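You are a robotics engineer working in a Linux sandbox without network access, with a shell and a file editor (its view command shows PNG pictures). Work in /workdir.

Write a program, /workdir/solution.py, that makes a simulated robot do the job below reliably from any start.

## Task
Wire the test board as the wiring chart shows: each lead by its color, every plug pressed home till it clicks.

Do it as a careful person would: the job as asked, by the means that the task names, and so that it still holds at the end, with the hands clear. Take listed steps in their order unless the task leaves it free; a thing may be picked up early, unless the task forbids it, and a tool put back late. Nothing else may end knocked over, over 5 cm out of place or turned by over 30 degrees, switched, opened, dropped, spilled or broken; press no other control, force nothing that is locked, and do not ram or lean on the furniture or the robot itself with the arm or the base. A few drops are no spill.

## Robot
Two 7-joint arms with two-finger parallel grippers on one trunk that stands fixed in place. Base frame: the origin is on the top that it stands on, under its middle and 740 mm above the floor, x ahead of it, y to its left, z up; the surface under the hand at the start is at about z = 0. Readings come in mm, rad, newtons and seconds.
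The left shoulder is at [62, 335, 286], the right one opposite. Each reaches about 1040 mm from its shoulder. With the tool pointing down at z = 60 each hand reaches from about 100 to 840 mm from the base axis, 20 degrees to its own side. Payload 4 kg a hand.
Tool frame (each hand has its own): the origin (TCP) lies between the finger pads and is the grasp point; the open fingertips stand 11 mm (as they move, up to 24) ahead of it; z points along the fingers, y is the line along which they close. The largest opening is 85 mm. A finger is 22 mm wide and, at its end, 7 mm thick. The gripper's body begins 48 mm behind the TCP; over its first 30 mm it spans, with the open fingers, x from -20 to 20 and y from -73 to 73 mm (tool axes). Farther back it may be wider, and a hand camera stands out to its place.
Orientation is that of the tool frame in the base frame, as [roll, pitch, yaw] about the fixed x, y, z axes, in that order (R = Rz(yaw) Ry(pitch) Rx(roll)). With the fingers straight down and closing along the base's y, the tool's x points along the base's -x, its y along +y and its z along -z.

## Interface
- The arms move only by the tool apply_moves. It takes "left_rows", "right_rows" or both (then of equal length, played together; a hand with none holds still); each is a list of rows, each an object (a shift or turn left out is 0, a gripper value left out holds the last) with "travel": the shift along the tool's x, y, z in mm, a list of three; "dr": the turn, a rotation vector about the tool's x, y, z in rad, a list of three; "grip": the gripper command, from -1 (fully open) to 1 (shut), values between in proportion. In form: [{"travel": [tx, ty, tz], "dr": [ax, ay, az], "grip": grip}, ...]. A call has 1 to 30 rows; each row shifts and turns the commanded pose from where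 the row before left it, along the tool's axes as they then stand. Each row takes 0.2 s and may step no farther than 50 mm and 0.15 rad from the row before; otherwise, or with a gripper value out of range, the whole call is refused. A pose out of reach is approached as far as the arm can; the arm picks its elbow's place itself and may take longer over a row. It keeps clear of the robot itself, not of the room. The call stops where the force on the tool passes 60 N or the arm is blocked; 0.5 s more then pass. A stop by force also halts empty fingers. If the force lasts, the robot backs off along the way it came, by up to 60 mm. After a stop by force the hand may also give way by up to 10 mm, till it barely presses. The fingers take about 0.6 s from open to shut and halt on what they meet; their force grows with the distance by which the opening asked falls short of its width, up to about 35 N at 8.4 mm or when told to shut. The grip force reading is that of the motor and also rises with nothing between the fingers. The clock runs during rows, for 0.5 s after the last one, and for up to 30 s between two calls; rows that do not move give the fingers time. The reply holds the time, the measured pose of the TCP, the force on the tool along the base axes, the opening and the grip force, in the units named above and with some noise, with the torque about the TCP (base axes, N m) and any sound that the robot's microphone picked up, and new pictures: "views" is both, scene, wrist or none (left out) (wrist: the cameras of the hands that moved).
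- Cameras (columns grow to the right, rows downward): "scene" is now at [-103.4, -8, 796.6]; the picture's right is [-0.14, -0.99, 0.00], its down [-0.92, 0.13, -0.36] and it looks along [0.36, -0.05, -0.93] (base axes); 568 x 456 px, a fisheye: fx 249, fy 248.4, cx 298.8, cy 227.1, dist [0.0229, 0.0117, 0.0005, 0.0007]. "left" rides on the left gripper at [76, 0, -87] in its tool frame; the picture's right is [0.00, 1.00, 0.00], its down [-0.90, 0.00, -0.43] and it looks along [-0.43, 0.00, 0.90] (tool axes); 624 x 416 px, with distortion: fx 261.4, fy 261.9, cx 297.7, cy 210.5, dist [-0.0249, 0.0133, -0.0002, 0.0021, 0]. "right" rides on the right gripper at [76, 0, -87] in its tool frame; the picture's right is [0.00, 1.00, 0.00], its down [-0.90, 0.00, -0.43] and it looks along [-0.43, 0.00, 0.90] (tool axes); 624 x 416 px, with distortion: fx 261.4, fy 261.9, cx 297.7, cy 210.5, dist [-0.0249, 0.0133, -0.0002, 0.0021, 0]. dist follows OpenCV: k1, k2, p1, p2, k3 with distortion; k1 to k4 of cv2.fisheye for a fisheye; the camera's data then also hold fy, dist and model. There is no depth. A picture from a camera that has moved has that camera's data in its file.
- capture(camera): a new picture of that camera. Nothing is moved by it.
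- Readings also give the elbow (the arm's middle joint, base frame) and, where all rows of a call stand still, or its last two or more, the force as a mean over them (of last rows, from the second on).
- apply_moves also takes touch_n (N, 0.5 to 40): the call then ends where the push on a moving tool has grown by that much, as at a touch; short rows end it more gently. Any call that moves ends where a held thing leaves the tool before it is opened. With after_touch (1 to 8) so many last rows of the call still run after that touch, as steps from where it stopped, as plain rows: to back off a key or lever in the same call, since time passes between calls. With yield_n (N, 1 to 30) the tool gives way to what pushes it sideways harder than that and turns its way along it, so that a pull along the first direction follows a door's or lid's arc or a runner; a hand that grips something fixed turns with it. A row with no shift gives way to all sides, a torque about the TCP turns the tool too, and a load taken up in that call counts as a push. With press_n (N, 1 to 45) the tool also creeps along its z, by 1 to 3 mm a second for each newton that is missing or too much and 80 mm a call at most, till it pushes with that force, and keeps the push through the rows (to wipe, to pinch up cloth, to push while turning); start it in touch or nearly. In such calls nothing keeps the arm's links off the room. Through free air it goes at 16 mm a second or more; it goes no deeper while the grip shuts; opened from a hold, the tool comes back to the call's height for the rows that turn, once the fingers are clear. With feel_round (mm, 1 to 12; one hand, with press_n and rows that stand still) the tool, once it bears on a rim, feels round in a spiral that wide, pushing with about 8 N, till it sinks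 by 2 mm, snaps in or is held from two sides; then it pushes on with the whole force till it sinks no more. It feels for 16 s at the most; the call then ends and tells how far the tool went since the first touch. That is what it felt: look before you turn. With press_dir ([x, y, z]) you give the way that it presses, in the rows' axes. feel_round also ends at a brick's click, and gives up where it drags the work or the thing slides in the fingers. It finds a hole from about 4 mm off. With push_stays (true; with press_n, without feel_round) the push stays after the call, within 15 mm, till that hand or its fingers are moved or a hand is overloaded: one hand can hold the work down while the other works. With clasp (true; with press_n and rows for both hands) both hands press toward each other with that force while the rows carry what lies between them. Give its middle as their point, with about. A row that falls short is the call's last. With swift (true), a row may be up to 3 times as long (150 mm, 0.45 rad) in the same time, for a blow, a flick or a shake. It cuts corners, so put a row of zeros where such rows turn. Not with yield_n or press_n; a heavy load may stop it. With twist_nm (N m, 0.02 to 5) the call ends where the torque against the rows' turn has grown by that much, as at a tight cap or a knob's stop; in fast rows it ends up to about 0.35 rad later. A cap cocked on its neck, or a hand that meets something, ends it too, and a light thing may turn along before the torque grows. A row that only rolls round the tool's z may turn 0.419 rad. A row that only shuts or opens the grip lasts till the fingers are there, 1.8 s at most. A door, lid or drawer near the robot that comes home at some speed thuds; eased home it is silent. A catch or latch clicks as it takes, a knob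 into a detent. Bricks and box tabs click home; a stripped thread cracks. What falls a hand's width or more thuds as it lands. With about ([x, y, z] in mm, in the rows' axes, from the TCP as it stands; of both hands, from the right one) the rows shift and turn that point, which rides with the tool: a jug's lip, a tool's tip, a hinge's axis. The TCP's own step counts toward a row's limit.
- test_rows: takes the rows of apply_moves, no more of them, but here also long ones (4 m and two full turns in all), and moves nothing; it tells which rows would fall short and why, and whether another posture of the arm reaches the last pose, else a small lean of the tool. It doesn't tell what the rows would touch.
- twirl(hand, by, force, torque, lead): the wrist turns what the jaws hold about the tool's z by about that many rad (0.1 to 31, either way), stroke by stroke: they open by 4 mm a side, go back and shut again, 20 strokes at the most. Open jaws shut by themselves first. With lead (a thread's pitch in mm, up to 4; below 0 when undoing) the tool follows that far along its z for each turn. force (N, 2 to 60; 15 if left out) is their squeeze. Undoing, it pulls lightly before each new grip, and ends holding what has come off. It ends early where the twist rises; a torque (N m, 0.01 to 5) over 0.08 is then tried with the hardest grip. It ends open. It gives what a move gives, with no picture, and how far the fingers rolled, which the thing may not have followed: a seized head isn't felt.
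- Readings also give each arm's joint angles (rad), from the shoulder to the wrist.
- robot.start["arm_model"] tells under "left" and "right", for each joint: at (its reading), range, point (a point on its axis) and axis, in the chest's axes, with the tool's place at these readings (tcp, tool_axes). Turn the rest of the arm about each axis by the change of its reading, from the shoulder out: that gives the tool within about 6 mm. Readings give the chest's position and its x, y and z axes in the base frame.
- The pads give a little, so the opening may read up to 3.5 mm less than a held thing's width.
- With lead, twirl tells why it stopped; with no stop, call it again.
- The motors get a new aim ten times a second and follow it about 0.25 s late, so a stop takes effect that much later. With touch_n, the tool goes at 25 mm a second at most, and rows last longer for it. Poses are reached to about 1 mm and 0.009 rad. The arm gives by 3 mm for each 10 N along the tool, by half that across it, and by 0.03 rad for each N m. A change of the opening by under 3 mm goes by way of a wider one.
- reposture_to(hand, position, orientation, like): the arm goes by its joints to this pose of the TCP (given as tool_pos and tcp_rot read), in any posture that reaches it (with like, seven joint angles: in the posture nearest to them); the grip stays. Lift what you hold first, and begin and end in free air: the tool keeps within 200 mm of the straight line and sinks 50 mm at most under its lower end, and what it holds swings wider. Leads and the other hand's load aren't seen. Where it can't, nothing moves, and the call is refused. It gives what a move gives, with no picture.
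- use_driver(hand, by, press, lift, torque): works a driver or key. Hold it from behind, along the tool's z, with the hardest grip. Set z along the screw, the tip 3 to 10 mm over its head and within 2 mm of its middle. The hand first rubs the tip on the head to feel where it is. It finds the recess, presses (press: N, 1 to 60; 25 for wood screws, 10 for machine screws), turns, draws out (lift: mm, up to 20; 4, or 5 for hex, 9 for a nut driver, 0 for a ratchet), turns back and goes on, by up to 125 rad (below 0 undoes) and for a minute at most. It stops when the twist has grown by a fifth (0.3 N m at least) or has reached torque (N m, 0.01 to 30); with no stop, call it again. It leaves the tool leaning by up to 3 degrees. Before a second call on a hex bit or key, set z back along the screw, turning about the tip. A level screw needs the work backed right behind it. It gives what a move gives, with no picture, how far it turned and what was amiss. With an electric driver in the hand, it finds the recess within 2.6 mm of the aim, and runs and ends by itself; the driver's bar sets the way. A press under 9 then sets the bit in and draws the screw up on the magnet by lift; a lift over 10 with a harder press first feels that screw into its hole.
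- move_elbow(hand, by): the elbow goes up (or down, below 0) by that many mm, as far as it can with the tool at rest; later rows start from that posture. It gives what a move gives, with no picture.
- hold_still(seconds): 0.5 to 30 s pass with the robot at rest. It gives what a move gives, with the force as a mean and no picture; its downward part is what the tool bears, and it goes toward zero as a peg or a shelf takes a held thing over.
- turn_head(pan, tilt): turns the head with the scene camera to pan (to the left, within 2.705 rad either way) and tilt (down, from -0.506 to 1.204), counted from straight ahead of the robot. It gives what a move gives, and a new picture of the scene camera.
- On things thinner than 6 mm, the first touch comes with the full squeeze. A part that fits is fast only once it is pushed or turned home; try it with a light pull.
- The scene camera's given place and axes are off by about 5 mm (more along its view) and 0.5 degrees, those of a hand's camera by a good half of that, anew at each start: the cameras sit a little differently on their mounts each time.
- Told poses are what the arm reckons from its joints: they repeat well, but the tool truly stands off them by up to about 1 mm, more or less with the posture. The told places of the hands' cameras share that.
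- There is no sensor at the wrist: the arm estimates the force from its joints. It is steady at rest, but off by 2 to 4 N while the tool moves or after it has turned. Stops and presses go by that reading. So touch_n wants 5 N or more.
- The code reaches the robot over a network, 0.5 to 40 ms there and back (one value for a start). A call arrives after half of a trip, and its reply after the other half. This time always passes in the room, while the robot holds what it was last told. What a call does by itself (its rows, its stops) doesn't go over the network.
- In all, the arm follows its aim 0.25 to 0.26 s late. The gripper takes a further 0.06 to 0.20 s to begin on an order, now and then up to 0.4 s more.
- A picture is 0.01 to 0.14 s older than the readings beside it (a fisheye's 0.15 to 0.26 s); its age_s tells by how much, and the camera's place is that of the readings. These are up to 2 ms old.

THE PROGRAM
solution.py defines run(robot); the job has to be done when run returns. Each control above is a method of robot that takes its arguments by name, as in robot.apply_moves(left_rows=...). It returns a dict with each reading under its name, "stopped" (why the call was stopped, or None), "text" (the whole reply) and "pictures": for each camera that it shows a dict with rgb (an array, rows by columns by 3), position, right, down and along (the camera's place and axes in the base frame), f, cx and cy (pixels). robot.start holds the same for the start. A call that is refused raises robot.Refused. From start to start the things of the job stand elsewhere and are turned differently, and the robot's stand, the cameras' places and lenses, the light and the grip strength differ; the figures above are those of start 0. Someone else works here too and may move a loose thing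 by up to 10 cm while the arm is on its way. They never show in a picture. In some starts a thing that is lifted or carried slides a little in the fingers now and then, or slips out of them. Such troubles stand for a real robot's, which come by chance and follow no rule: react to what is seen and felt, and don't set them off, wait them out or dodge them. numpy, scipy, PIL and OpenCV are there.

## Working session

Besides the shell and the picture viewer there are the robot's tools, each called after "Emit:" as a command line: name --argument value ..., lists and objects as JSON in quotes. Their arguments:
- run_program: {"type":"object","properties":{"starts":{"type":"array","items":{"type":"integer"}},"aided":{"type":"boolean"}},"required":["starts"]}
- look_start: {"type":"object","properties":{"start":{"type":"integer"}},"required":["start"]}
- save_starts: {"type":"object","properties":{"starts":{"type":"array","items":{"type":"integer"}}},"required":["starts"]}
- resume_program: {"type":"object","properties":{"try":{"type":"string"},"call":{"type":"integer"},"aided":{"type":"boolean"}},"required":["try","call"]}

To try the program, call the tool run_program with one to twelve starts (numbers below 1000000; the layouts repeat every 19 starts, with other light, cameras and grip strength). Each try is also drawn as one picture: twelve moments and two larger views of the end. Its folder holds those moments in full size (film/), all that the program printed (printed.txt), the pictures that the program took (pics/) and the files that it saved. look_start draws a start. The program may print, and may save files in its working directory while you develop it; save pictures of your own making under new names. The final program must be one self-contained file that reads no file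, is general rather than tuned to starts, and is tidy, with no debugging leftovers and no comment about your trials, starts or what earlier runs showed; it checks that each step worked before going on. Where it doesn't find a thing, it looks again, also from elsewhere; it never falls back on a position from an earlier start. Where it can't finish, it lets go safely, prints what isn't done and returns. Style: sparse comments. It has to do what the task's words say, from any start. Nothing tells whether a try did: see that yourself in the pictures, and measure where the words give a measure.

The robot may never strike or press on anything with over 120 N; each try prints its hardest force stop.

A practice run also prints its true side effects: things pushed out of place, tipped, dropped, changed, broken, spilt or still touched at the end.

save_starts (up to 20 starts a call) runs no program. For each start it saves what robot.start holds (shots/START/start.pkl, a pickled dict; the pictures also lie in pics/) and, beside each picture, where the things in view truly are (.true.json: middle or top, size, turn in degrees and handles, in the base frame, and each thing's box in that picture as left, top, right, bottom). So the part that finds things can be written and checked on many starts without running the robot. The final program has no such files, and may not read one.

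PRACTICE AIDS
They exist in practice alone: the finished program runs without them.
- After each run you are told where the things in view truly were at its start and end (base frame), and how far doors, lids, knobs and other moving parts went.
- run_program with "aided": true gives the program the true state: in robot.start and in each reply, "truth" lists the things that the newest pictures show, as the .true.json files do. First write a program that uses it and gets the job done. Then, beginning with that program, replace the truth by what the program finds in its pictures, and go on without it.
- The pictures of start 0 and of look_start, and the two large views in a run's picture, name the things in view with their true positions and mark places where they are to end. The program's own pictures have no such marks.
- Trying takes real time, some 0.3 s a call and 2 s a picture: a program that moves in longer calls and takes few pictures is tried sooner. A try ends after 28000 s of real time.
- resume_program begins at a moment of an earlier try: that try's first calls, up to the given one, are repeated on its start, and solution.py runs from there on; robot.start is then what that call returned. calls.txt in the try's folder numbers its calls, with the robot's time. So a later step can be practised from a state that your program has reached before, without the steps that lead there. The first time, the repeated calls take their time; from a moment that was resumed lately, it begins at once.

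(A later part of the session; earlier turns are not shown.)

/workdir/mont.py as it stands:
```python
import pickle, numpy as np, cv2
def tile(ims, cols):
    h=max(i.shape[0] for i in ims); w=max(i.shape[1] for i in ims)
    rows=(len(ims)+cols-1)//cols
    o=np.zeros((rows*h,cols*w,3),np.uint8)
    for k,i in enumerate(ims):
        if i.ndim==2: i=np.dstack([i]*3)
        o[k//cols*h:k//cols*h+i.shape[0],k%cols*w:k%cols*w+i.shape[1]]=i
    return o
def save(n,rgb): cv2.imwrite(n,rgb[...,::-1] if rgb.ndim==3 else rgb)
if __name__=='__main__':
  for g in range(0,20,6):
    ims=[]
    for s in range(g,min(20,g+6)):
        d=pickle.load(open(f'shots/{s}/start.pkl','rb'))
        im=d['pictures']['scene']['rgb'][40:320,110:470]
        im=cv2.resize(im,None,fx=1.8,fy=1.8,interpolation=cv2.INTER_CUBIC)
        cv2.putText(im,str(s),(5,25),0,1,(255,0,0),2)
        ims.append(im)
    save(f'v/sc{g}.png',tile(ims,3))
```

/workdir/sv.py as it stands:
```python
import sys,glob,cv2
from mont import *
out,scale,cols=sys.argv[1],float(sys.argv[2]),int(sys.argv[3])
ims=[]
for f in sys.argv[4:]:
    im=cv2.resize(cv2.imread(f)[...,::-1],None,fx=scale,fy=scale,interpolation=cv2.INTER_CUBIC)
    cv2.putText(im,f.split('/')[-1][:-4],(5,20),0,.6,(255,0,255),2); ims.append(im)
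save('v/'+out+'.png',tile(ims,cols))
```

View /workdir/v/a.png

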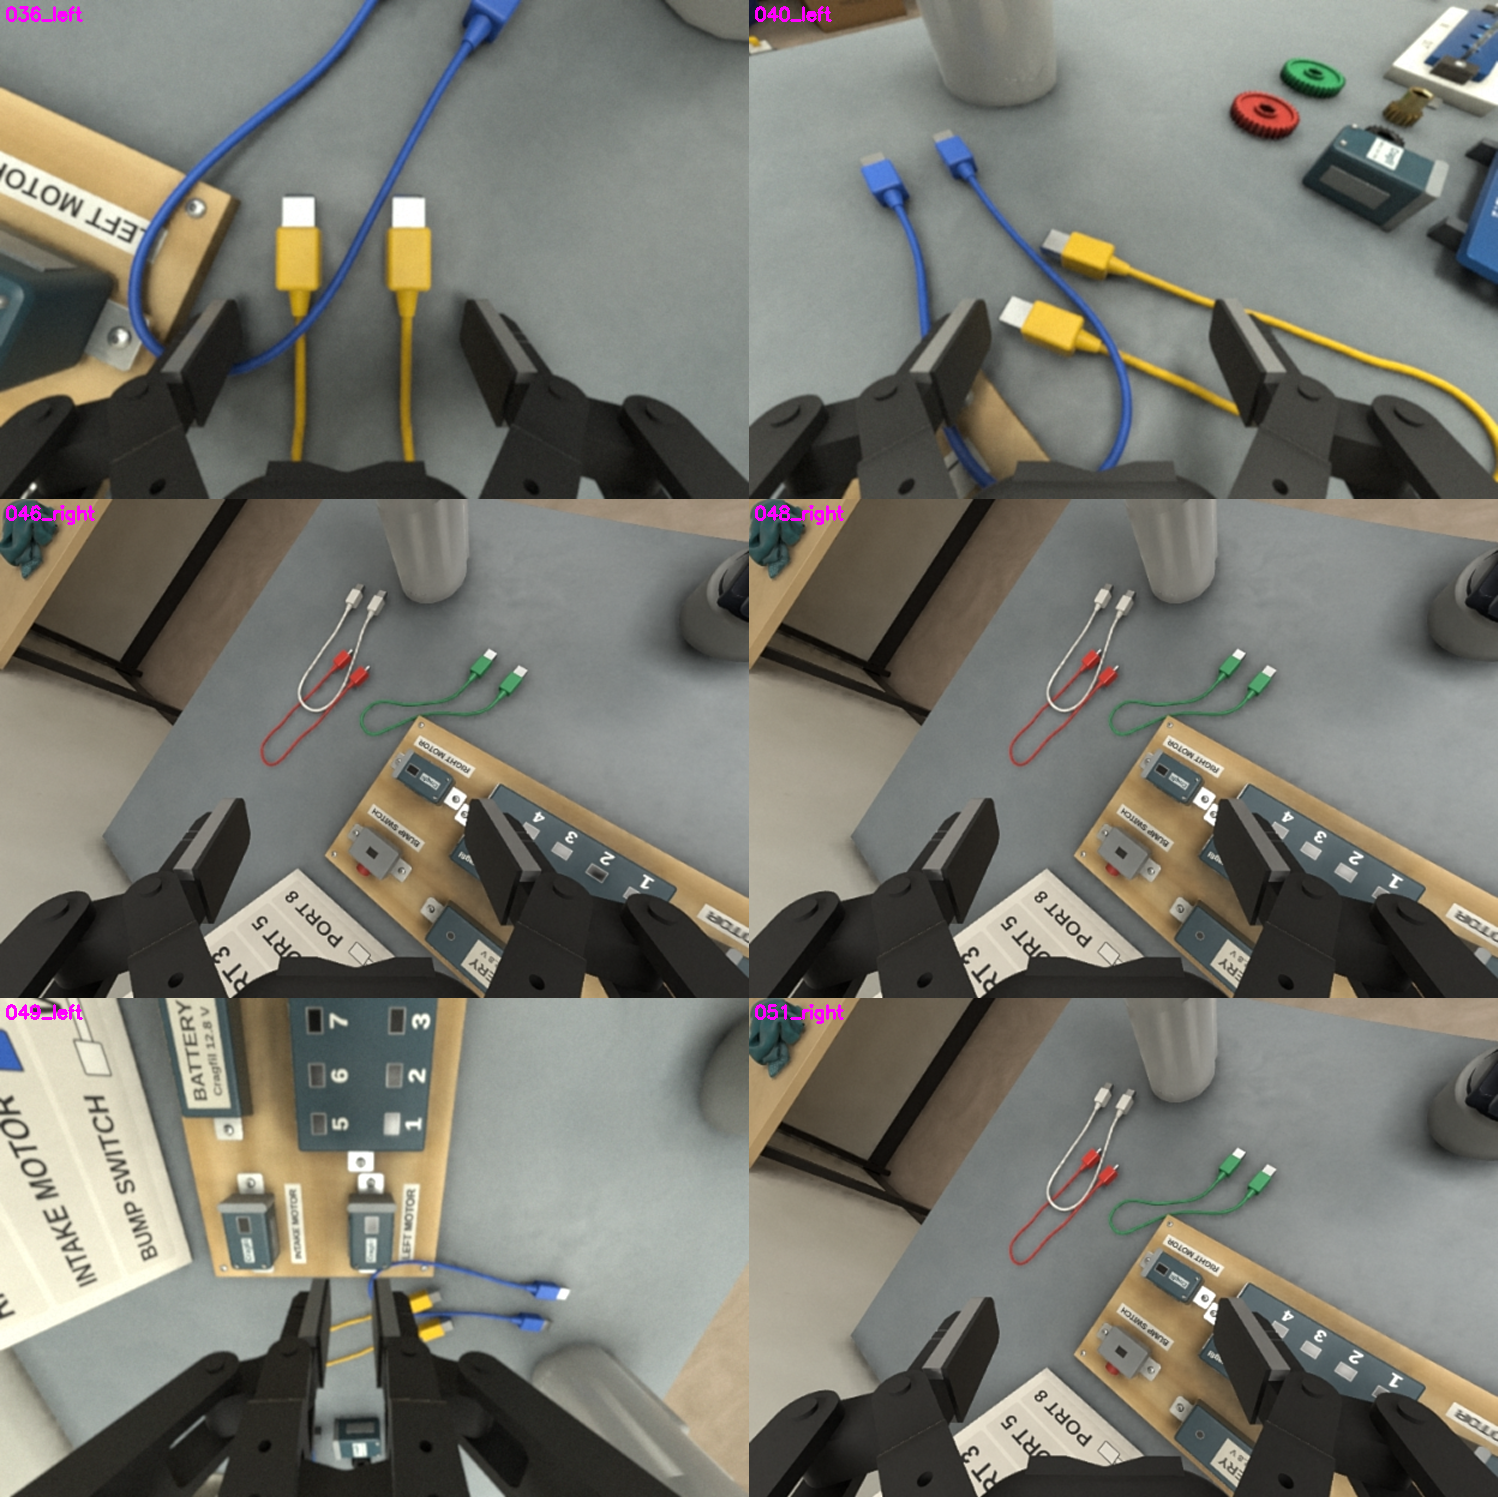

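```bash
cd /workdir; cat > vis0.py <<'E'
import numpy as np, cv2, pickle, glob, json
from scipy.spatial.transform import Rotation as Rot
from mont import tile, save
class Cam:
    def __init__(s,p,corr=None):
        s.rgb=p.get('rgb'); s.c0=np.array(p['position'],float)
        R=np.array([p['right'],p['down'],p['along']],float).T
        u,_,v=np.linalg.svd(R); s.R0=u@v
        s.f=np.array([p['f'],p['fy']]); s.pp=np.array([p['cx'],p['cy']]); s.d=np.array(p['dist'],float); s.fish=p['model']=='fisheye'
        s.set(np.zeros(6) if corr is None else corr)
    def set(s,k):
        s.c=s.c0+s.R0@k[:3]; s.R=s.R0@Rot.from_rotvec(k[3:6]).as_matrix()
    def proj(s,P):
        q=(np.asarray(P,float)-s.c)@s.R
        x=q[...,0]/q[...,2]; y=q[...,1]/q[...,2]; r2=x*x+y*y; d=s.d
        if s.fish:
            r=np.sqrt(r2)+1e-12; t=np.arctan(r); k=t*(1+d[0]*t**2+d[1]*t**4+d[2]*t**6+d[3]*t**8)/r
            u,v=x*k,y*k
        else:
            k=1+d[0]*r2+d[1]*r2**2+d[4]*r2**3
            u=x*k+2*d[2]*x*y+d[3]*(r2+2*x*x); v=y*k+d[2]*(r2+2*y*y)+2*d[3]*x*y
        return np.stack([u,v],-1)*s.f+s.pp
    def ray(s,uv):
        uv=np.asarray(uv,float).reshape(-1,1,2); K=np.array([[s.f[0],0,s.pp[0]],[0,s.f[1],s.pp[1]],[0,0,1]])
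        n=(cv2.fisheye.undistortPoints(uv,K,s.d) if s.fish else cv2.undistortPoints(uv,K,s.d)).reshape(-1,2)
        return np.c_[n,np.ones(len(n))]@s.R.T
    def at(s,uv,z):
        r=s.ray(uv); return s.c+r*((z-s.c[2])/r[:,2])[:,None]
    def ortho(s,o,ex,ey,w,h,img=None):
        i,j=np.meshgrid(np.arange(w)-(w-1)/2,np.arange(h)-(h-1)/2)
        P=np.asarray(o,float)+i[...,None]*np.asarray(ex,float)+j[...,None]*np.asarray(ey,float)
        uv=s.proj(P).astype(np.float32)
        return cv2.remap(s.rgb if img is None else img,uv[...,0],uv[...,1],cv2.INTER_CUBIC)
def load(f):
    p=json.load(open(f[:-4]+'.json')); p['rgb']=cv2.imread(f)[...,::-1].copy(); return Cam(p)
E
cat > ba.py <<'E'
from vis0 import *
from scipy.optimize import least_squares
fs=sorted(glob.glob('runs/002_start0/pics/*left.png'))[:6]+sorted(glob.glob('runs/003_start0/pics/*left.png'))[1:14]
C=[load(f) for f in fs]
ref=C[2]; ref2=C[3]
pts={'1':(574,209),'2':(505,209),'3':(436,209),'4':(367,209),'5':(574,327),'6':(505,327),'7':(436,327),'8':(367,327),'pw':(299,257),'LM':(749,236),'RM':(76,236),'IM':(750,473),'BS':(117,467),'BA':(355,500),'lRM':(160,181),'lBS':(159,380),'lIM':(726,380),'sA':(77,146),'sB':(809,146)}
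names=list(pts)
def patch(c,P,n=81,s=.3): return cv2.cvtColor(c.ortho(P,[0,-s,0],[-s,0,0],n,n),cv2.COLOR_RGB2GRAY).astype(np.float32)
def feat(g):
    g=cv2.GaussianBlur(g,(0,0),1.5); return np.sqrt(np.hypot(cv2.Sobel(g,-1,1,0),cv2.Sobel(g,-1,0,1)))
def vis(c,P):
    u,v=c.proj(P); 
    if not(25<u<600 and 25<v<370): return False
    g=c.rgb[int(v)-18:int(v)+18,int(u)-18:int(u)+18].max(2)
    return (g<55).mean()<0.32 and (v<225 or 225<u<365)
X=[]
for n in names:
    uv=(np.array(pts[n])+.5)/1.5-.5; best=[]
    for z in np.arange(5,70,1.):
        P=ref.at(uv,z)[0]; a=feat(patch(ref,P))
        best.append((np.mean([cv2.matchTemplate(feat(patch(c,P,89)),a,cv2.TM_CCOEFF_NORMED).max() for c in C if c is not ref and vis(c,P)] or [0]),z))
    X.append(ref.at(uv,max(best)[1])[0])
X=np.array(X); k=np.zeros(6)
def ridge(g): 
    return cv2.GaussianBlur(g,(0,0),1.)
for it in range(4):
    obs=[]
    for j,P in enumerate(X):
        vs=[i for i,c in enumerate(C) if vis(c,P)]
        if not vs: continue
        T=np.median([patch(C[i],P,61) for i in vs],0) if it else patch(ref2 if vis(ref2,P) and j<8 else ref,P,61)
        if j<14 and it: T=(T+T[::-1,::-1])/2
        for i in vs:
            m=cv2.matchTemplate(patch(C[i],P,85),T.astype(np.float32),cv2.TM_CCOEFF_NORMED); _,mx,_,(x,y)=cv2.minMaxLoc(m)
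            if mx<.8 or not(0<x<24 and 0<y<24): continue
            dx=.5*(m[y,x-1]-m[y,x+1])/(m[y,x-1]-2*mx+m[y,x+1]); dy=.5*(m[y-1,x]-m[y+1,x])/(m[y-1,x]-2*mx+m[y+1,x])
            obs.append((i,j,C[i].proj(P+np.array([-(y+dy-12)*.3,-(x+dx-12)*.3,0]))))
    def res(v):
        for c in C: c.set(v[:6])
        Y=v[6:].reshape(-1,3)
        return np.r_[np.concatenate([C[i].proj(Y[j])-uv for i,j,uv in obs]),v[:3]/20,(Y-X).ravel()/300]
    r=least_squares(res,np.r_[k,X.ravel()],loss='soft_l1',f_scale=.5); k=r.x[:6]; e=res(r.x)[:2*len(obs)].reshape(-1,2); X=r.x[6:].reshape(-1,3)
    print(len(obs),np.round(k,4),np.sqrt((e**2).mean()))
for j,(n,P) in enumerate(zip(names,X)): print(n,np.round(P,2),sum(o[1]==j for o in obs))
for i,f in enumerate(fs):
    ee=e[[o[0]==i for o in obs]]
    if len(ee): print(f[-12:],len(ee),np.round(ee.mean(0),2),np.round(ee.std(0),2))
pickle.dump((k,names,X),open('ba.pkl','wb'))
ims=[np.median([c.ortho(P,[0,-.1,0],[-.1,0,0],240,200) for c in C if vis(c,P)],0).astype(np.uint8) for P in X[:14]]
save('v/a.png',tile(ims,5))
E
time python3 ba.py
```

```text
113 [ 2.0231e+00  2.6761e+00  1.3536e+00  5.3000e-03  4.3000e-03 -2.5000e-03] 0.2234345610960804
163 [ 2.1463  2.6921  1.2075  0.0052  0.0041 -0.0028] 0.23364354045564428
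166 [ 2.1366  2.6795  1.1724  0.0052  0.0041 -0.0027] 0.23179468175515067
166 [ 2.1382  2.6804  1.1732  0.0052  0.0041 -0.0027] 0.23142792240839744
1 [302.87  41.15  42.07] 5
2 [302.8   10.1   41.78] 9
3 [302.83 -20.95  41.75] 12
4 [302.91 -52.03  41.75] 12
5 [355.95  41.3   42.06] 8
6 [355.94  10.29  42.06] 11
7 [355.99 -20.72  41.98] 8
8 [355.96 -51.94  41.89] 14
pw [324.94 -82.96  41.85] 10
LM [315.9  118.03  45.52] 7
RM [ 315.83 -182.38   44.43] 7
IM [420.74 118.47  45.33] 7
BS [ 421.13 -169.42   37.55] 6
BA [433.07 -56.81  43.97] 12
lRM [ 279.96 -169.96   11.01] 5
lBS [ 385.27 -168.94   11.58] 10
lIM [384.57 131.55  12.11] 11
sA [ 261.34 -214.05   11.1 ] 4
sB [260.47 175.84  12.47] 8
000_left.png 2 [ 0.24 -0.07] [0.14 0.07]
002_left.png 9 [ 0.34 -0.29] [0.07 0.08]
004_left.png 12 [-0.16  0.2 ] [0.11 0.11]
006_left.png 11 [ 0.08 -0.  ] [0.11 0.1 ]
009_left.png 6 [-0.52  0.4 ] [0.07 0.1 ]
011_left.png 7 [ 0.18 -0.12] [0.08 0.09]
004_left.png 13 [-0.16  0.13] [0.18 0.16]
007_left.png 11 [-0.27 -0.09] [0.15 0.17]
009_left.png 7 [ 0.03 -0.13] [0.21 0.16]
012_left.png 11 [-0.04  0.05] [0.11 0.14]
014_left.png 9 [-0.23  0.3 ] [0.09 0.15]
016_left.png 9 [0.31 0.07] [0.1  0.16]
019_left.png 9 [0.08 0.04] [0.13 0.12]
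021_left.png 9 [ 0.03 -0.19] [0.21 0.1 ]
023_left.png 8 [ 0.22 -0.1 ] [0.16 0.14]
026_left.png 9 [ 0.15 -0.06] [0.18 0.11]
028_left.png 7 [-0.12  0.12] [0.08 0.06]
030_left.png 9 [ 0.31 -0.11] [0.15 0.12]
033_left.png 8 [-0.05 -0.18] [0.1  0.09]
real	0m24.056s
user	0m26.499s
sys	0m0.384s
```

View /workdir/v/a.png

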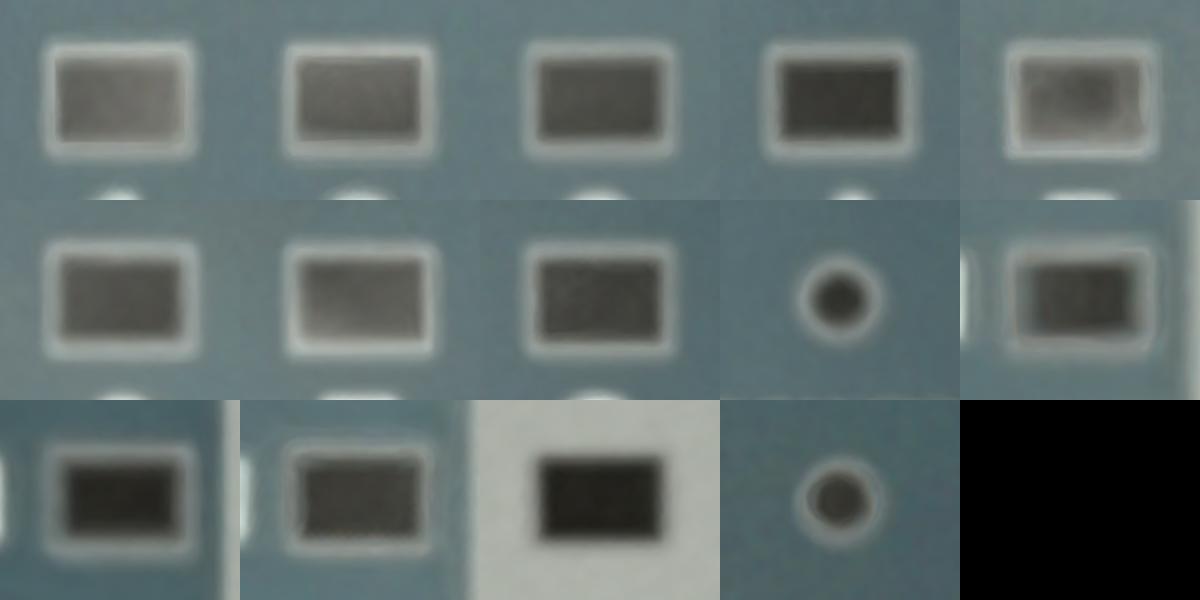

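```bash
cd /workdir; cat > t1.py <<'E'
from vis0 import *
k,names,X=pickle.load(open('ba.pkl','rb'))
def grid(im,o,s,step):
    h,w=im.shape[:2]; im=im.copy()
    for a in np.arange(-300,301,step):
        x=int(round((w-1)/2-a/s)); y=int(round((h-1)/2-a/s))
        ov=im.copy(); cv2.line(ov,(x,0),(x,h),(255,0,0),1); cv2.line(ov,(0,y),(w,y),(255,0,0),1); im=cv2.addWeighted(ov,.3,im,.7,0)
        cv2.putText(im,str(a),(x,12),0,.35,(255,0,0)); cv2.putText(im,str(a),(0,y),0,.35,(255,0,0))
    return im
c=load('runs/002_start0/pics/002_left.png'); c.set(k)
o=[355,-19]
ims=[grid(c.ortho([*o,z],[0,-1/3,0],[-1/3,0,0],1320,720),o,1/3,20) for z in (12,43)]
save('v/a.png',tile(ims,1))
c=load('runs/003_start0/pics/036_left.png'); c.set(k)
c2=load('runs/003_start0/pics/040_left.png'); c2.set(k)
a=np.radians(25); u=np.array([np.cos(a),np.sin(a),0]); v=np.array([-u[1],u[0],0])
ims=[grid(c.ortho([242,256,z],-v*.125,-u*.125,300,560),o,.125,5) for z in (14,11,7)]
ims.append(grid(c2.ortho(np.array([242,256,7])-8*v,[0,0,-.125],-u*.125,300,560),o,.125,5))
c=load('runs/002_start0/pics/030_right.png');a=np.radians(-14); u=np.array([np.cos(a),np.sin(a),0]); v=np.array([-u[1],u[0],0])
ims+=[grid(c.ortho([243,-335,z],-v*.125,-u*.125,300,560),o,.125,5) for z in (14,7)]
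save('v/b.png',tile(ims,6))
E
python3 t1.py
```

```text
(no output)
```

View /workdir/v/a.png

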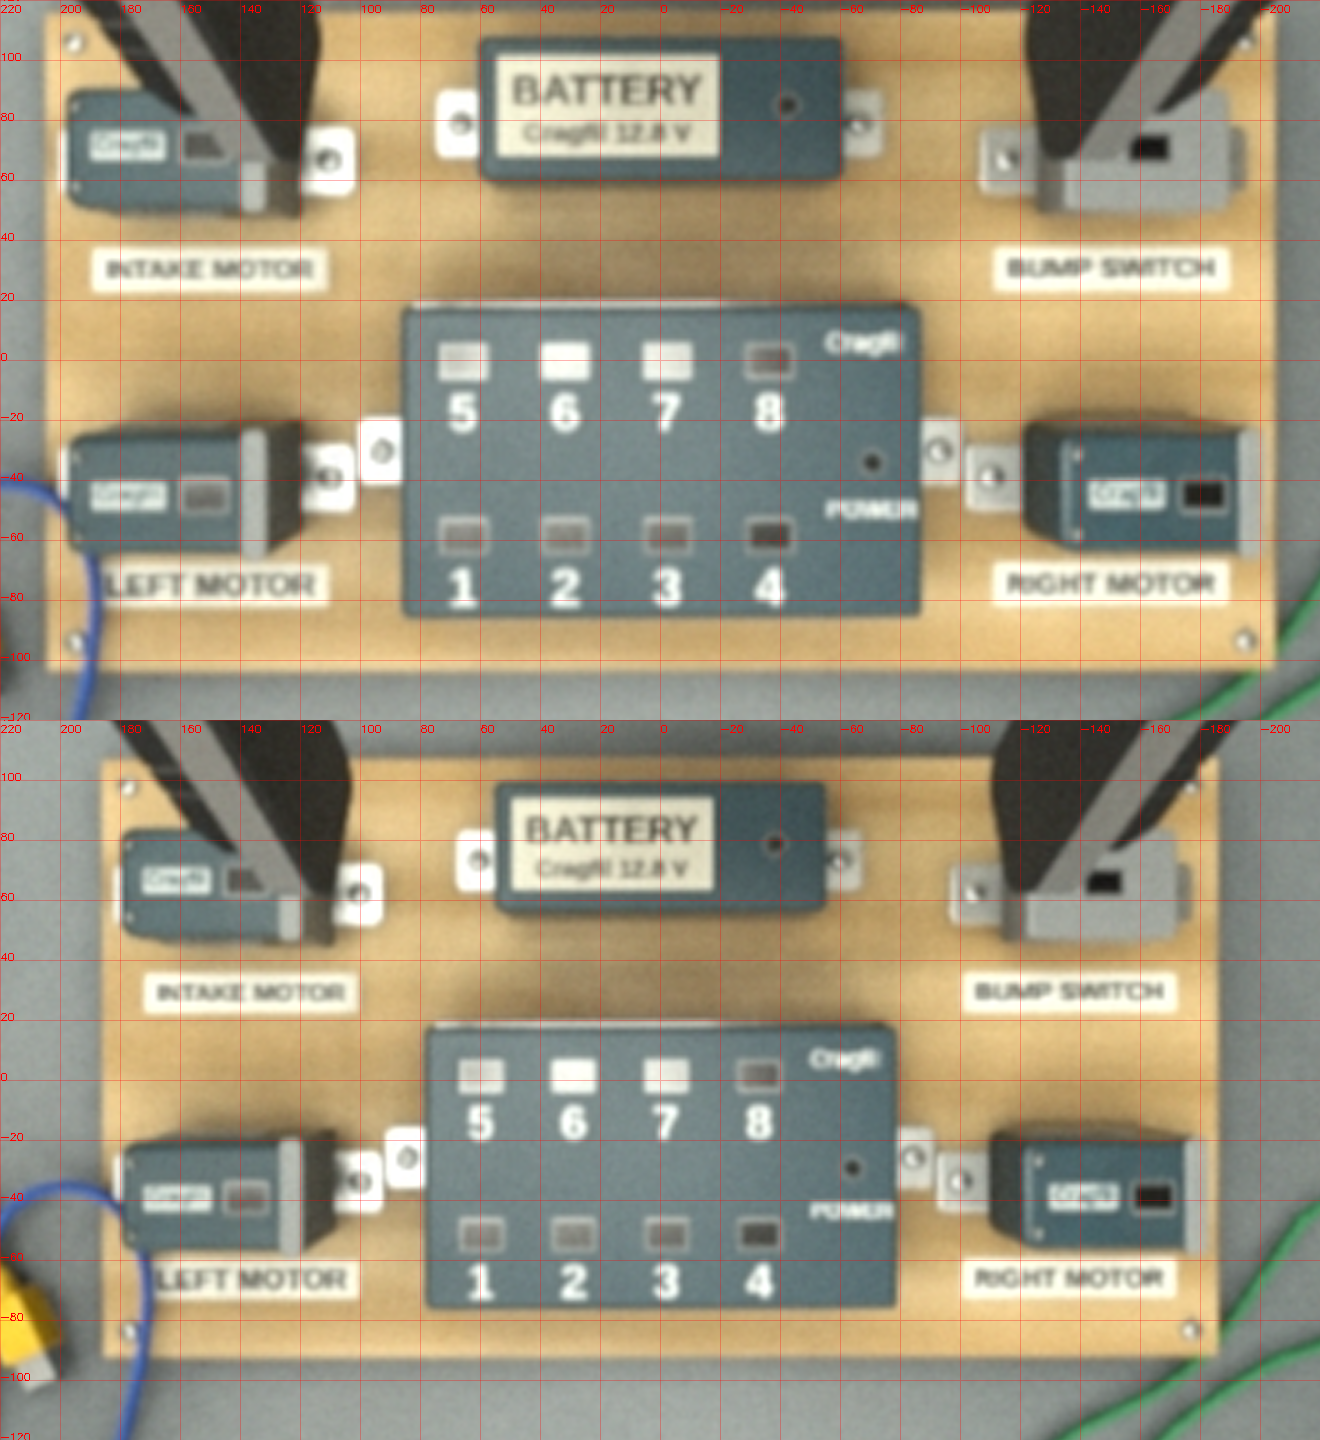

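View /workdir/v/b.png

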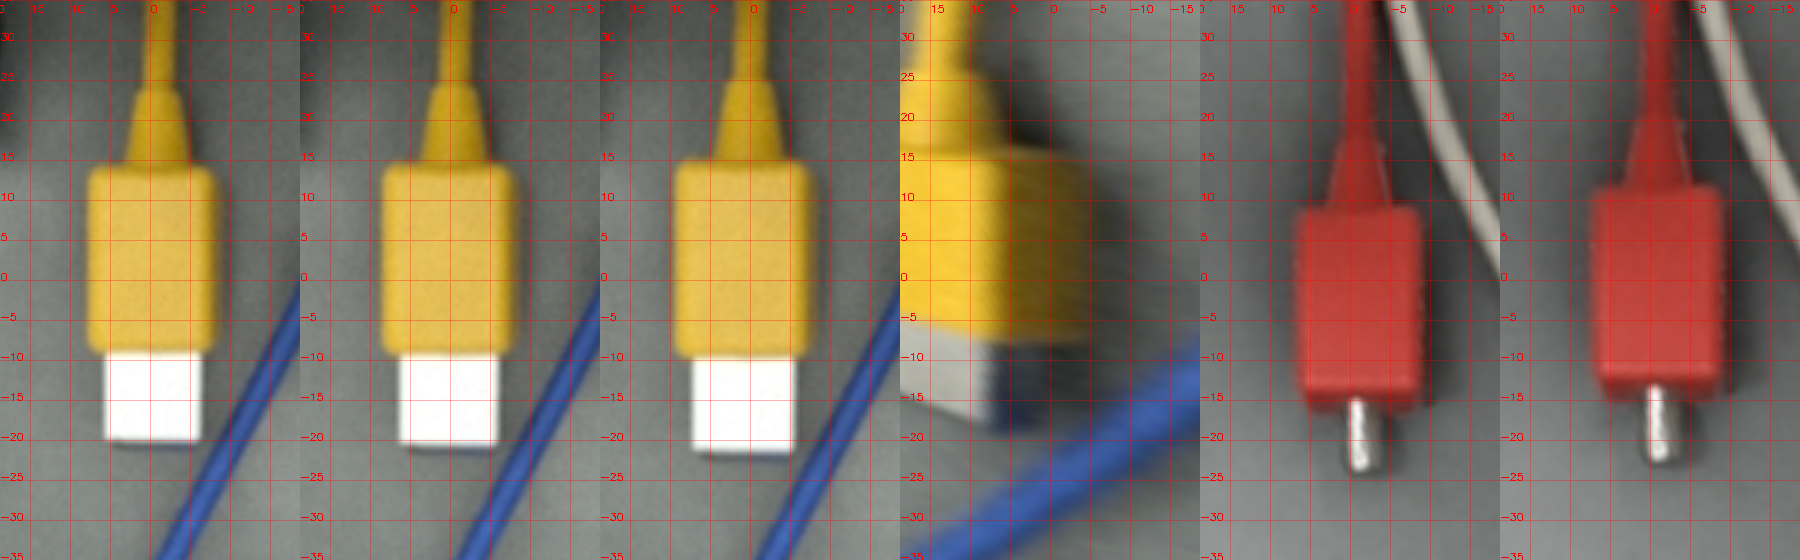

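```bash
cd /workdir; cat > base0.py <<'E'
import numpy as np, cv2, pickle
from scipy.spatial.transform import Rotation as Rot
np.set_printoptions(suppress=True,linewidth=200)
DOWN=np.array([[-1.,0,0],[0,1,0],[0,0,-1]])
def rz(a): return Rot.from_euler('z',a,degrees=True).as_matrix()
def ry(a): return Rot.from_euler('y',a,degrees=True).as_matrix()
def rx(a): return Rot.from_euler('x',a,degrees=True).as_matrix()
STD=('stopped','clock','text','pictures','truth','chest','head','left_','right_','left joints','right joints','arm_model')
class Bot:
    def __init__(s,robot):
        s.r=robot; s.last=robot.start; s.n=0
        s.cmd={h:s.pose(h) for h in('left','right')}
    def pose(s,h):
        return np.array(s.last[h+'_tool_pos'],float), Rot.from_euler('xyz',s.last[h+'_tcp_rot']).as_matrix()
    def go(s,h,p=None,R=None,grip=None,step=40,rstep=0.14,wait=0,**kw):
        p0,R0=s.cmd[h]
        p=p0 if p is None else np.array(p,float); R=R0 if R is None else R
        rv=Rot.from_matrix(R0.T@R).as_rotvec()
        n=int(max(1,np.ceil(np.linalg.norm(p-p0)/step),np.ceil(np.linalg.norm(rv)/rstep)))
        rows=[];Rc=R0
        for i in range(n):
            row={'travel':(Rc.T@(p-p0)/n).tolist(),'dr':(rv/n).tolist()}
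            if grip is not None: row['grip']=grip
            rows.append(row); Rc=Rc@Rot.from_rotvec(rv/n).as_matrix()
        rows+=[{'travel':[0,0,0]}]*wait
        for i in range(0,len(rows),30):
            s.last=s.r.apply_moves(**{h+'_rows':rows[i:i+30]},**kw)
            if s.last['stopped']: break
        q,Q=s.pose(h)
        extra={k:v for k,v in s.last.items() if not k.startswith(STD)}
        s.cmd[h]=(q,Q) if s.last['stopped'] or 'short' in s.last['text'] or 'press_n' in kw else (p,R)
        print('go',h[0],np.round(p,1),'err',np.round(q-p,1),np.round(Rot.from_matrix(R.T@Q).as_rotvec(),3),s.last['stopped'] or '','F',s.last[h+'_wrist_force'],'gap',s.last[h+'_finger_gap'],s.last[h+'_grip_force'],'t',s.last['clock'],extra or '')
        return s.last
    def snap(s,c,col=None):
        r=s.r.capture(camera=c); s.n+=1
        pickle.dump(r,open(f'snap{s.n:02d}_{c}.pkl','wb'))
        for t in r.get('truth',[]):
            if col and t['name']==col+' plug': print('   ',c,t['centre'],t['yaw'],t['tilt'],{k:v for k,v in t.items() if k not in('name','centre','yaw','tilt','size','box')})
        return r['pictures'][c]
E
cat base0.py > solution.py; cat >> solution.py <<'E'
def run(robot):
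    b=Bot(robot); h='right'; Z=np.array([0,0,1.])
    b.go('left',[400,330,300],DOWN)
    b.go(h,[300,-200,200],DOWN,grip=0.6)
    b.go(h,[190,-70,35]); b.go(h,[190,-70,15],step=1,touch_n=5); b.go(h,wait=2); b.go(h,[190,-70,70])
    th=55
    R=ry(th)@DOWN
    b.go(h,[190,-70,70],R);b.go(h,[190,-70,35]); b.go(h,[190,-70,15],step=1,touch_n=5); b.go(h,wait=2);b.go(h,[190,-70,70],grip=0.25)
    R=rz(-6)@ry(th)@DOWN; u=rz(-6)[:,0]
    body=np.array([161,-152,7])+2.5*u
    corner=body+3*u; corner[2]=1.
    p=corner-R@np.array([-11,0,24.])
    b.go(h,p+50*Z,R); b.snap(h,'green')
    b.go(h,p+10*Z);b.go(h,p,step=3); b.snap(h,'green')
    b.go(h,grip=1); b.snap(h,'green')
    tip=R.T@(body-23.5*u-p); print('tip',tip)
    b.go(h,p+100*Z,step=20); b.snap(h,'green')
    R=ry(th-90)@DOWN
    S=np.array([316,-182.2,45])
    b.go(h,S+50*Z-R@tip,R,step=20); b.snap(h,'green'); b.snap('scene','green')
    b.go(h,S+5*Z-R@tip,R,step=20,wait=2); b.snap(h,'green')
    for d in (0,2,4,6,8,10,12,14,16,18):
        r=b.go(h,S-d*Z-R@tip,R,step=2,wait=3)
        if r[h+'_wrist_force'][2]>20: break
    b.snap(h,'green')
    b.go(h,S+3*Z-R@tip,R,step=2,wait=3,touch_n=8)
    b.snap(h,'green')
    r=b.go(h,press_n=20,feel_round=3,press_dir=(R.T@-Z).tolist(),wait=3); print(r['text'][-400:])
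    b.snap(h,'green')
    b.go(h,grip=0.3); b.go(h,b.cmd[h][0]-60*R[:,2]); b.snap(h,'green'); b.snap('scene','green')
E
```

```text
(no output)
```

Emit:
run_program --starts '[0]' --aided true

```text
start 0: the program ran to its end; ended at 69 s after 45 calls; force stops 0; side effects: none; picture: runs/004_start0/film.png
truly, at the start (base frame, mm): red lead middle [346.0, -381.0, 3.0]; red plug middle [233.0, -376.0, 7.0], turned -104.0 degrees; yellow lead middle [353.0, 284.0, 3.0]; yellow plug middle [242.0, 256.0, 7.0], turned -65.0 degrees; yellow plug middle [259.0, 217.0, 7.0], turned -65.0 degrees; green lead middle [245.0, -233.0, 3.0]; green plug middle [161.0, -152.0, 7.0], turned -96.0 degrees; green plug middle [157.0, -194.0, 7.0], turned -96.0 degrees; blue lead middle [240.0, 205.0, 9.0]; blue plug middle [133.0, 246.0, 7.0], turned -99.0 degrees; blue plug middle [127.0, 204.0, 7.0], turned -99.0 degrees; white lead middle [248.0, -389.0, 4.0]; wiring chart middle [612.0, -21.0, 133.0], turned -87.0 degrees
truly, at the end (base frame, mm): red lead middle [346.0, -381.0, 3.0]; red plug middle [243.0, -335.0, 7.0], turned -104.0 degrees; red plug middle [233.0, -376.0, 7.0], turned -104.0 degrees; yellow lead middle [353.0, 284.0, 3.0]; yellow plug middle [242.0, 256.0, 7.0], turned -65.0 degrees; yellow plug middle [259.0, 217.0, 7.0], turned -65.0 degrees; green lead middle [262.0, -250.0, 18.0]; green plug middle [273.0, -151.0, 29.0], turned -117.0 degrees; green plug middle [158.0, -194.0, 7.0], turned -99.0 degrees; blue lead middle [240.0, 205.0, 9.0]; blue plug middle [133.0, 246.0, 7.0], turned -99.0 degrees; blue plug middle [127.0, 204.0, 7.0], turned -99.0 degrees; white lead middle [248.0, -389.0, 4.0]; lift motor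 middle [325.0, 430.0, 17.0], turned -86.0 degrees; cover plate middle [410.0, 497.0, 20.0], turned -90.0 degrees; plate rest middle [410.0, 495.0, 7.0], turned -90.0 degrees
] err [-26.1   9.   52.3] [0.003 0.365 0.022]  F [-0.3, 0.3, -0.7] gap 16.1 35.0 t 43.9 
go r [ 299.2 -182.2   72.9] err [-26.1   9.   54.3] [0.003 0.365 0.022]  F [-0.2, 0.4, -0.6] gap 16.1 34.8 t 45.3 
go r [ 299.2 -182.2   70.9] err [-26.1  10.   55.3] [0.003 0.367 0.022]  F [-0.9, 0.6, -1.0] gap 16.1 35.0 t 47.0 
go r [ 299.2 -182.2   68.9] err [-26.1  10.   57.3] [0.003 0.365 0.022]  F [-1.1, 0.5, -1.0] gap 16.1 34.6 t 48.3 
go r [ 299.2 -182.2   66.9] err [-26.5  10.5  58.2] [0.006 0.372 0.021]  F [0.5, 1.1, -1.1] gap 16.1 34.7 t 50.1 
    right [284.0, -172.0, 101.0] -91.0 23 {'foot_top_z': [76.0, 125.0]}
    right [156.0, -193.0, 8.0] -92.0 84 {'foot_top_z': [-1.0, 18.0]}
go r [ 299.2 -182.2   87.9] err [-18.9   9.9  56.2] [0.007 0.372 0.019]  F [-2.1, 0.1, -2.0] gap 16.1 34.7 t 53.4 
    right [291.0, -172.0, 120.0] -91.0 23 {'foot_top_z': [95.0, 144.0]}
go r [ 299.2 -182.2   87.9] err [-26.   10.2  38. ] [0.002 0.375 0.026]  F [-0.6, -1.0, -1.5] gap 16.1 34.8 t 66.8 {'right hand out of reach, approached as far as the arm can': 'row 4 (row 4: joint 4 at its end (1 is at the shoulder); short by 0.0 mm and 0.0 rad)', 'the right forearm leant on something, up to 37 N': ''}
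.1, 557.0]
right hand out of reach, approached as far as the arm can: row 4 (row 4: joint 4 at its end (1 is at the shoulder); short by 0.0 mm and 0.0 rad)
right joints allow a turn about the tool's z of: [1.047, -6.283]
the right forearm leant on something, up to 37 N
chest position: [-0.1, 0.1, 285.7]
chest axes: [[1.0, 0.0, 0.0], [0.0, 1.0, 0.0], [0.0, 0.0, 1.0]]
head pan, tilt: [-0.138, 1.201]
    right [284.0, -172.0, 101.0] -91.0 23 {'foot_top_z': [77.0, 126.0]}
    right [156.0, -193.0, 8.0] -92.0 84 {'foot_top_z': [-1.0, 18.0]}
go r [ 273.2 -172.   125.9] err [-0.3 -0.6 -0.6] [-0.001 -0.003  0.003]  F [0.1, -0.6, 0.4] gap 30.0 0.1 t 68.0 {'the right forearm leant on something, up to 28 N': ''}
go r [ 238.8 -172.   175. ] err [ 34.1  -0.6 -49.7] [-0.001 -0.001  0.003] stopped in row 1 (right hand): the arm was blocked (forearm on the robot's body); the commanded pose is now the measured one F [0.1, -0.7, 0.1] gap 30.0 0.1 t 68.6 {'the right forearm leant on something, up to 16 N': '', 'stops so far': 1}
    right [273.0, -151.0, 29.0] -117.0 53 {'foot_top_z': [8.0, 49.0]}
    right [158.0, -194.0, 7.0] -99.0 90 {'foot_top_z': [0.0, 14.0]}
    scene [273.0, -151.0, 29.0] -117.0 53 {'foot_top_z': [8.0, 49.0]}
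    scene [158.0, -194.0, 7.0] -99.0 90 {'foot_top_z': [0.0, 14.0]}
```

```bash
cd /workdir; cut -c1-330 runs/004*/printed.txt; python3 sv.py a 1 3 $(ls runs/004*/pics/*.png | tail -n +4)
```

```text
go l [400. 330. 300.] err [-0.6  0.1  0.3] [ 0.001 -0.002 -0.   ]  F [2.7, -0.3, -0.7] gap 85.2 0.0 t 2.8 
go r [ 300. -200.  200.] err [-0.1 -0.2 -0.2] [-0.001 -0.005 -0.001]  F [2.2, -0.7, -0.6] gap 16.8 0.1 t 4.9 
go r [190. -70.  35.] err [ 0.3 -0.5 -0.2] [ 0.002 -0.002 -0.001]  F [1.3, -1.2, -1.0] gap 16.8 0.2 t 6.8 
go r [190. -70.  15.] err [0.3 0.  9.1] [-0.001 -0.     0.002] stopped in row 13 (right hand): the force on the tool changed by as much as was asked; the commanded pose now lies on the row's line, as far along as the tool got F [0.8, 1.8, 1.5] gap 17.2 0.3 t 9.9 
go r [190.3 -70.   24.1] err [0.  0.1 0. ] [-0.     0.    -0.002]  F [0.8, 1.6, 1.3] gap 17.2 0.6 t 11.0 
go r [190. -70.  70.] err [ 0.1 -0.4 -1.1] [-0.003  0.    -0.   ]  F [0.1, 1.7, -1.5] gap 16.8 0.1 t 11.9 
go r [190. -70.  70.] err [-0.1 -0.5 -0.9] [0.003 0.    0.002]  F [-0.8, 2.2, 0.2] gap 16.8 0.0 t 13.9 
go r [190. -70.  35.] err [-0.5 -0.3  1.1] [-0.005 -0.014  0.003]  F [-2.3, -1.3, 8.9] gap 16.8 0.1 t 14.6 
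go r [190. -70.  15.] err [-0.2  0.1 19.2] [-0.006 -0.035  0.004] stopped in row 4 (right hand): the force on the tool changed by as much as was asked; the commanded pose now lies on the row's line, as far along as the tool got F [-0.2, 0.7, -1.2] gap 16.8 0.1 t 16.0 
go r [189.8 -69.9  34.2] err [ 0.1 -0.3  0.2] [-0.     0.003 -0.   ]  F [-0.3, 0.7, -1.2] gap 16.8 0.0 t 17.2 
go r [190. -70.  70.] err [ 0.3 -0.1  0.4] [-0.     0.003 -0.   ]  F [0.4, 1.4, -3.0] gap 31.9 0.1 t 18.4 
go r [ 179.7 -154.    73.8] err [-0.  -0.1  0.6] [-0.001  0.003 -0.   ]  F [0.5, 1.8, -1.1] gap 31.9 0.1 t 19.7 
    right [161.0, -152.0, 7.0] -96.0 90 {'foot_top_z': [0.0, 14.0]}
    right [157.0, -194.0, 7.0] -96.0 90 {'foot_top_z': [0.0, 14.0]}
go r [ 179.7 -154.    33.8] err [-0.2 -0.4  0.4] [ 0.002  0.007 -0.001]  F [-0.1, 1.4, 0.1] gap 31.9 0.1 t 20.4 
go r [ 179.7 -154.    23.8] err [-0.1 -0.   2.6] [-0.001 -0.019 -0.004]  F [-0.9, 2.4, 7.3] gap 31.9 0.0 t 21.8 
    right [161.0, -152.0, 7.0] -96.0 90 {'foot_top_z': [0.0, 14.0]}
    right [157.0, -194.0, 7.0] -96.0 90 {'foot_top_z': [0.0, 14.0]}
go r [ 179.7 -154.    23.8] err [-0.1 -0.   2.6] [-0.001 -0.019 -0.002]  F [-2.1, 1.7, 7.9] gap 16.1 34.6 t 22.9 
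    right [161.0, -152.0, 7.0] -97.0 90 {'foot_top_z': [0.0, 14.0]}
    right [157.0, -194.0, 7.0] -96.0 90 {'foot_top_z': [0.0, 14.0]}
tip [ 9.11468783  0.         42.26607056]
go r [ 179.7 -154.   123.8] err [0.7 0.1 1.5] [0.002 0.007 0.002]  F [0.4, 1.3, -1.9] gap 16.1 35.0 t 24.5 
    right [161.0, -152.0, 106.0] -96.0 91 {'foot_top_z': [99.0, 114.0]}
    right [155.0, -191.0, 7.0] -84.0 90 {'foot_top_z': [0.0, 14.0]}
go r [ 299.2 -182.2  134.9] err [-27.6   6.5  -2.3] [-0.005  0.37   0.025]  F [-0.1, 0.7, -1.5] gap 16.1 34.5 t 27.1 {'right hand out of reach, approached as far as the arm can': 'row 10 (row 10: joint 4 at its end (1 is at the shoulder); short by 8.0 mm and 0.105 rad)'}
    right [283.0, -176.0, 108.0] -91.0 23 {'foot_top_z': [83.0, 133.0]}
    right [155.0, -193.0, 9.0] -91.0 79 {'foot_top_z': [-2.0, 20.0]}
    scene [283.0, -176.0, 108.0] -91.0 23 {'foot_top_z': [83.0, 133.0]}
    scene [155.0, -193.0, 9.0] -91.0 79 {'foot_top_z': [-2.0, 20.0]}
go r [ 299.2 -182.2   89.9] err [-27.6   6.6  42.6] [-0.006  0.372  0.024]  F [-0.2, 0.6, -1.6] gap 16.1 33.9 t 27.9 {'right hand out of reach, approached as far as the arm can': 'row 1 (row 1: joint 4 at its end (1 is at the shoulder); short by 17.0 mm and 0.122 rad)'}
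    right [283.0, -175.0, 108.0] -91.0 23 {'foot_top_z': [83.0, 133.0]}
    right [155.0, -193.0, 9.0] -92.0 79 {'foot_top_z': [-2.0, 20.0]}
go r [ 299.2 -182.2   84.9] err [-25.4   7.3  46.7] [-0.003  0.363  0.025]  F [-0.9, 0.9, -0.7] gap 16.1 34.6 t 35.2 
go r [ 299.2 -182.2   82.9] err [-25.1   8.1  47.5] [0.003 0.365 0.022]  F [0.2, 0.7, -1.2] gap 16.1 35.2 t 37.6 
go r [ 299.2 -182.2   80.9] err [-25.    8.1  49.5] [0.003 0.365 0.022]  F [0.1, 0.6, -1.4] gap 16.1 34.4 t 38.9 
go r [ 299.2 -182.2   78.9] err [-25.4   8.6  50.3] [0.003 0.365 0.022]  F [-1.2, 0.7, -1.5] gap 16.1 34.8 t 40.6 
go r [ 299.2 -182.2   76.9] err [-25.3   8.6  52.3] [0.003 0.365 0.022]  F [-1.3, 0.7, -1.4] gap 16.1 34.9 t 42.0 
go r [ 299.2 -182.2   74.9] err [-26.1   9.   52.3] [0.003 0.365 0.022]  F [-0.3, 0.3, -0.7] gap 16.1 35.0 t 43.9 
go r [ 299.2 -182.2   72.9] err [-26.1   9.   54.3] [0.003 0.365 0.022]  F [-0.2, 0.4, -0.6] gap 16.1 34.8 t 45.3 
go r [ 299.2 -182.2   70.9] err [-26.1  10.   55.3] [0.003 0.367 0.022]  F [-0.9, 0.6, -1.0] gap 16.1 35.0 t 47.0 
go r [ 299.2 -182.2   68.9] err [-26.1  10.   57.3] [0.003 0.365 0.022]  F [-1.1, 0.5, -1.0] gap 16.1 34.6 t 48.3 
go r [ 299.2 -182.2   66.9] err [-26.5  10.5  58.2] [0.006 0.372 0.021]  F [0.5, 1.1, -1.1] gap 16.1 34.7 t 50.1 
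    right [284.0, -172.0, 101.0] -91.0 23 {'foot_top_z': [76.0, 125.0]}
    right [156.0, -193.0, 8.0] -92.0 84 {'foot_top_z': [-1.0, 18.0]}
go r [ 299.2 -182.2   87.9] err [-18.9   9.9  56.2] [0.007 0.372 0.019]  F [-2.1, 0.1, -2.0] gap 16.1 34.7 t 53.4 
    right [291.0, -172.0, 120.0] -91.0 23 {'foot_top_z': [95.0, 144.0]}
go r [ 299.2 -182.2   87.9] err [-26.   10.2  38. ] [0.002 0.375 0.026]  F [-0.6, -1.0, -1.5] gap 16.1 34.8 t 66.8 {'right hand out of reach, approached as far as the arm can': 'row 4 (row 4: joint 4 at its end (1 is at the shoulder); short by 0.0 mm and 0.0 rad)', 'the right forearm leant on something, up to 37 N': ''}
.1, 557.0]
right hand out of reach, approached as far as the arm can: row 4 (row 4: joint 4 at its end (1 is at the shoulder); short by 0.0 mm and 0.0 rad)
right joints allow a turn about the tool's z of: [1.047, -6.283]
the right forearm leant on something, up to 37 N
chest position: [-0.1, 0.1, 285.7]
chest axes: [[1.0, 0.0, 0.0], [0.0, 1.0, 0.0], [0.0, 0.0, 1.0]]
head pan, tilt: [-0.138, 1.201]
    right [284.0, -172.0, 101.0] -91.0 23 {'foot_top_z': [77.0, 126.0]}
    right [156.0, -193.0, 8.0] -92.0 84 {'foot_top_z': [-1.0, 18.0]}
go r [ 273.2 -172.   125.9] err [-0.3 -0.6 -0.6] [-0.001 -0.003  0.003]  F [0.1, -0.6, 0.4] gap 30.0 0.1 t 68.0 {'the right forearm leant on something, up to 28 N': ''}
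go r [ 238.8 -172.   175. ] err [ 34.1  -0.6 -49.7] [-0.001 -0.001  0.003] stopped in row 1 (right hand): the arm was blocked (forearm on the robot's body); the commanded pose is now the measured one F [0.1, -0.7, 0.1] gap 30.0 0.1 t 68.6 {'the right forearm leant on something, up to 16 N': '', 'stops so far': 1}
    right [273.0, -151.0, 29.0] -117.0 53 {'foot_top_z': [8.0, 49.0]}
    right [158.0, -194.0, 7.0] -99.0 90 {'foot_top_z': [0.0, 14.0]}
    scene [273.0, -151.0, 29.0] -117.0 53 {'foot_top_z': [8.0, 49.0]}
    scene [158.0, -194.0, 7.0] -99.0 90 {'foot_top_z': [0.0, 14.0]}
```

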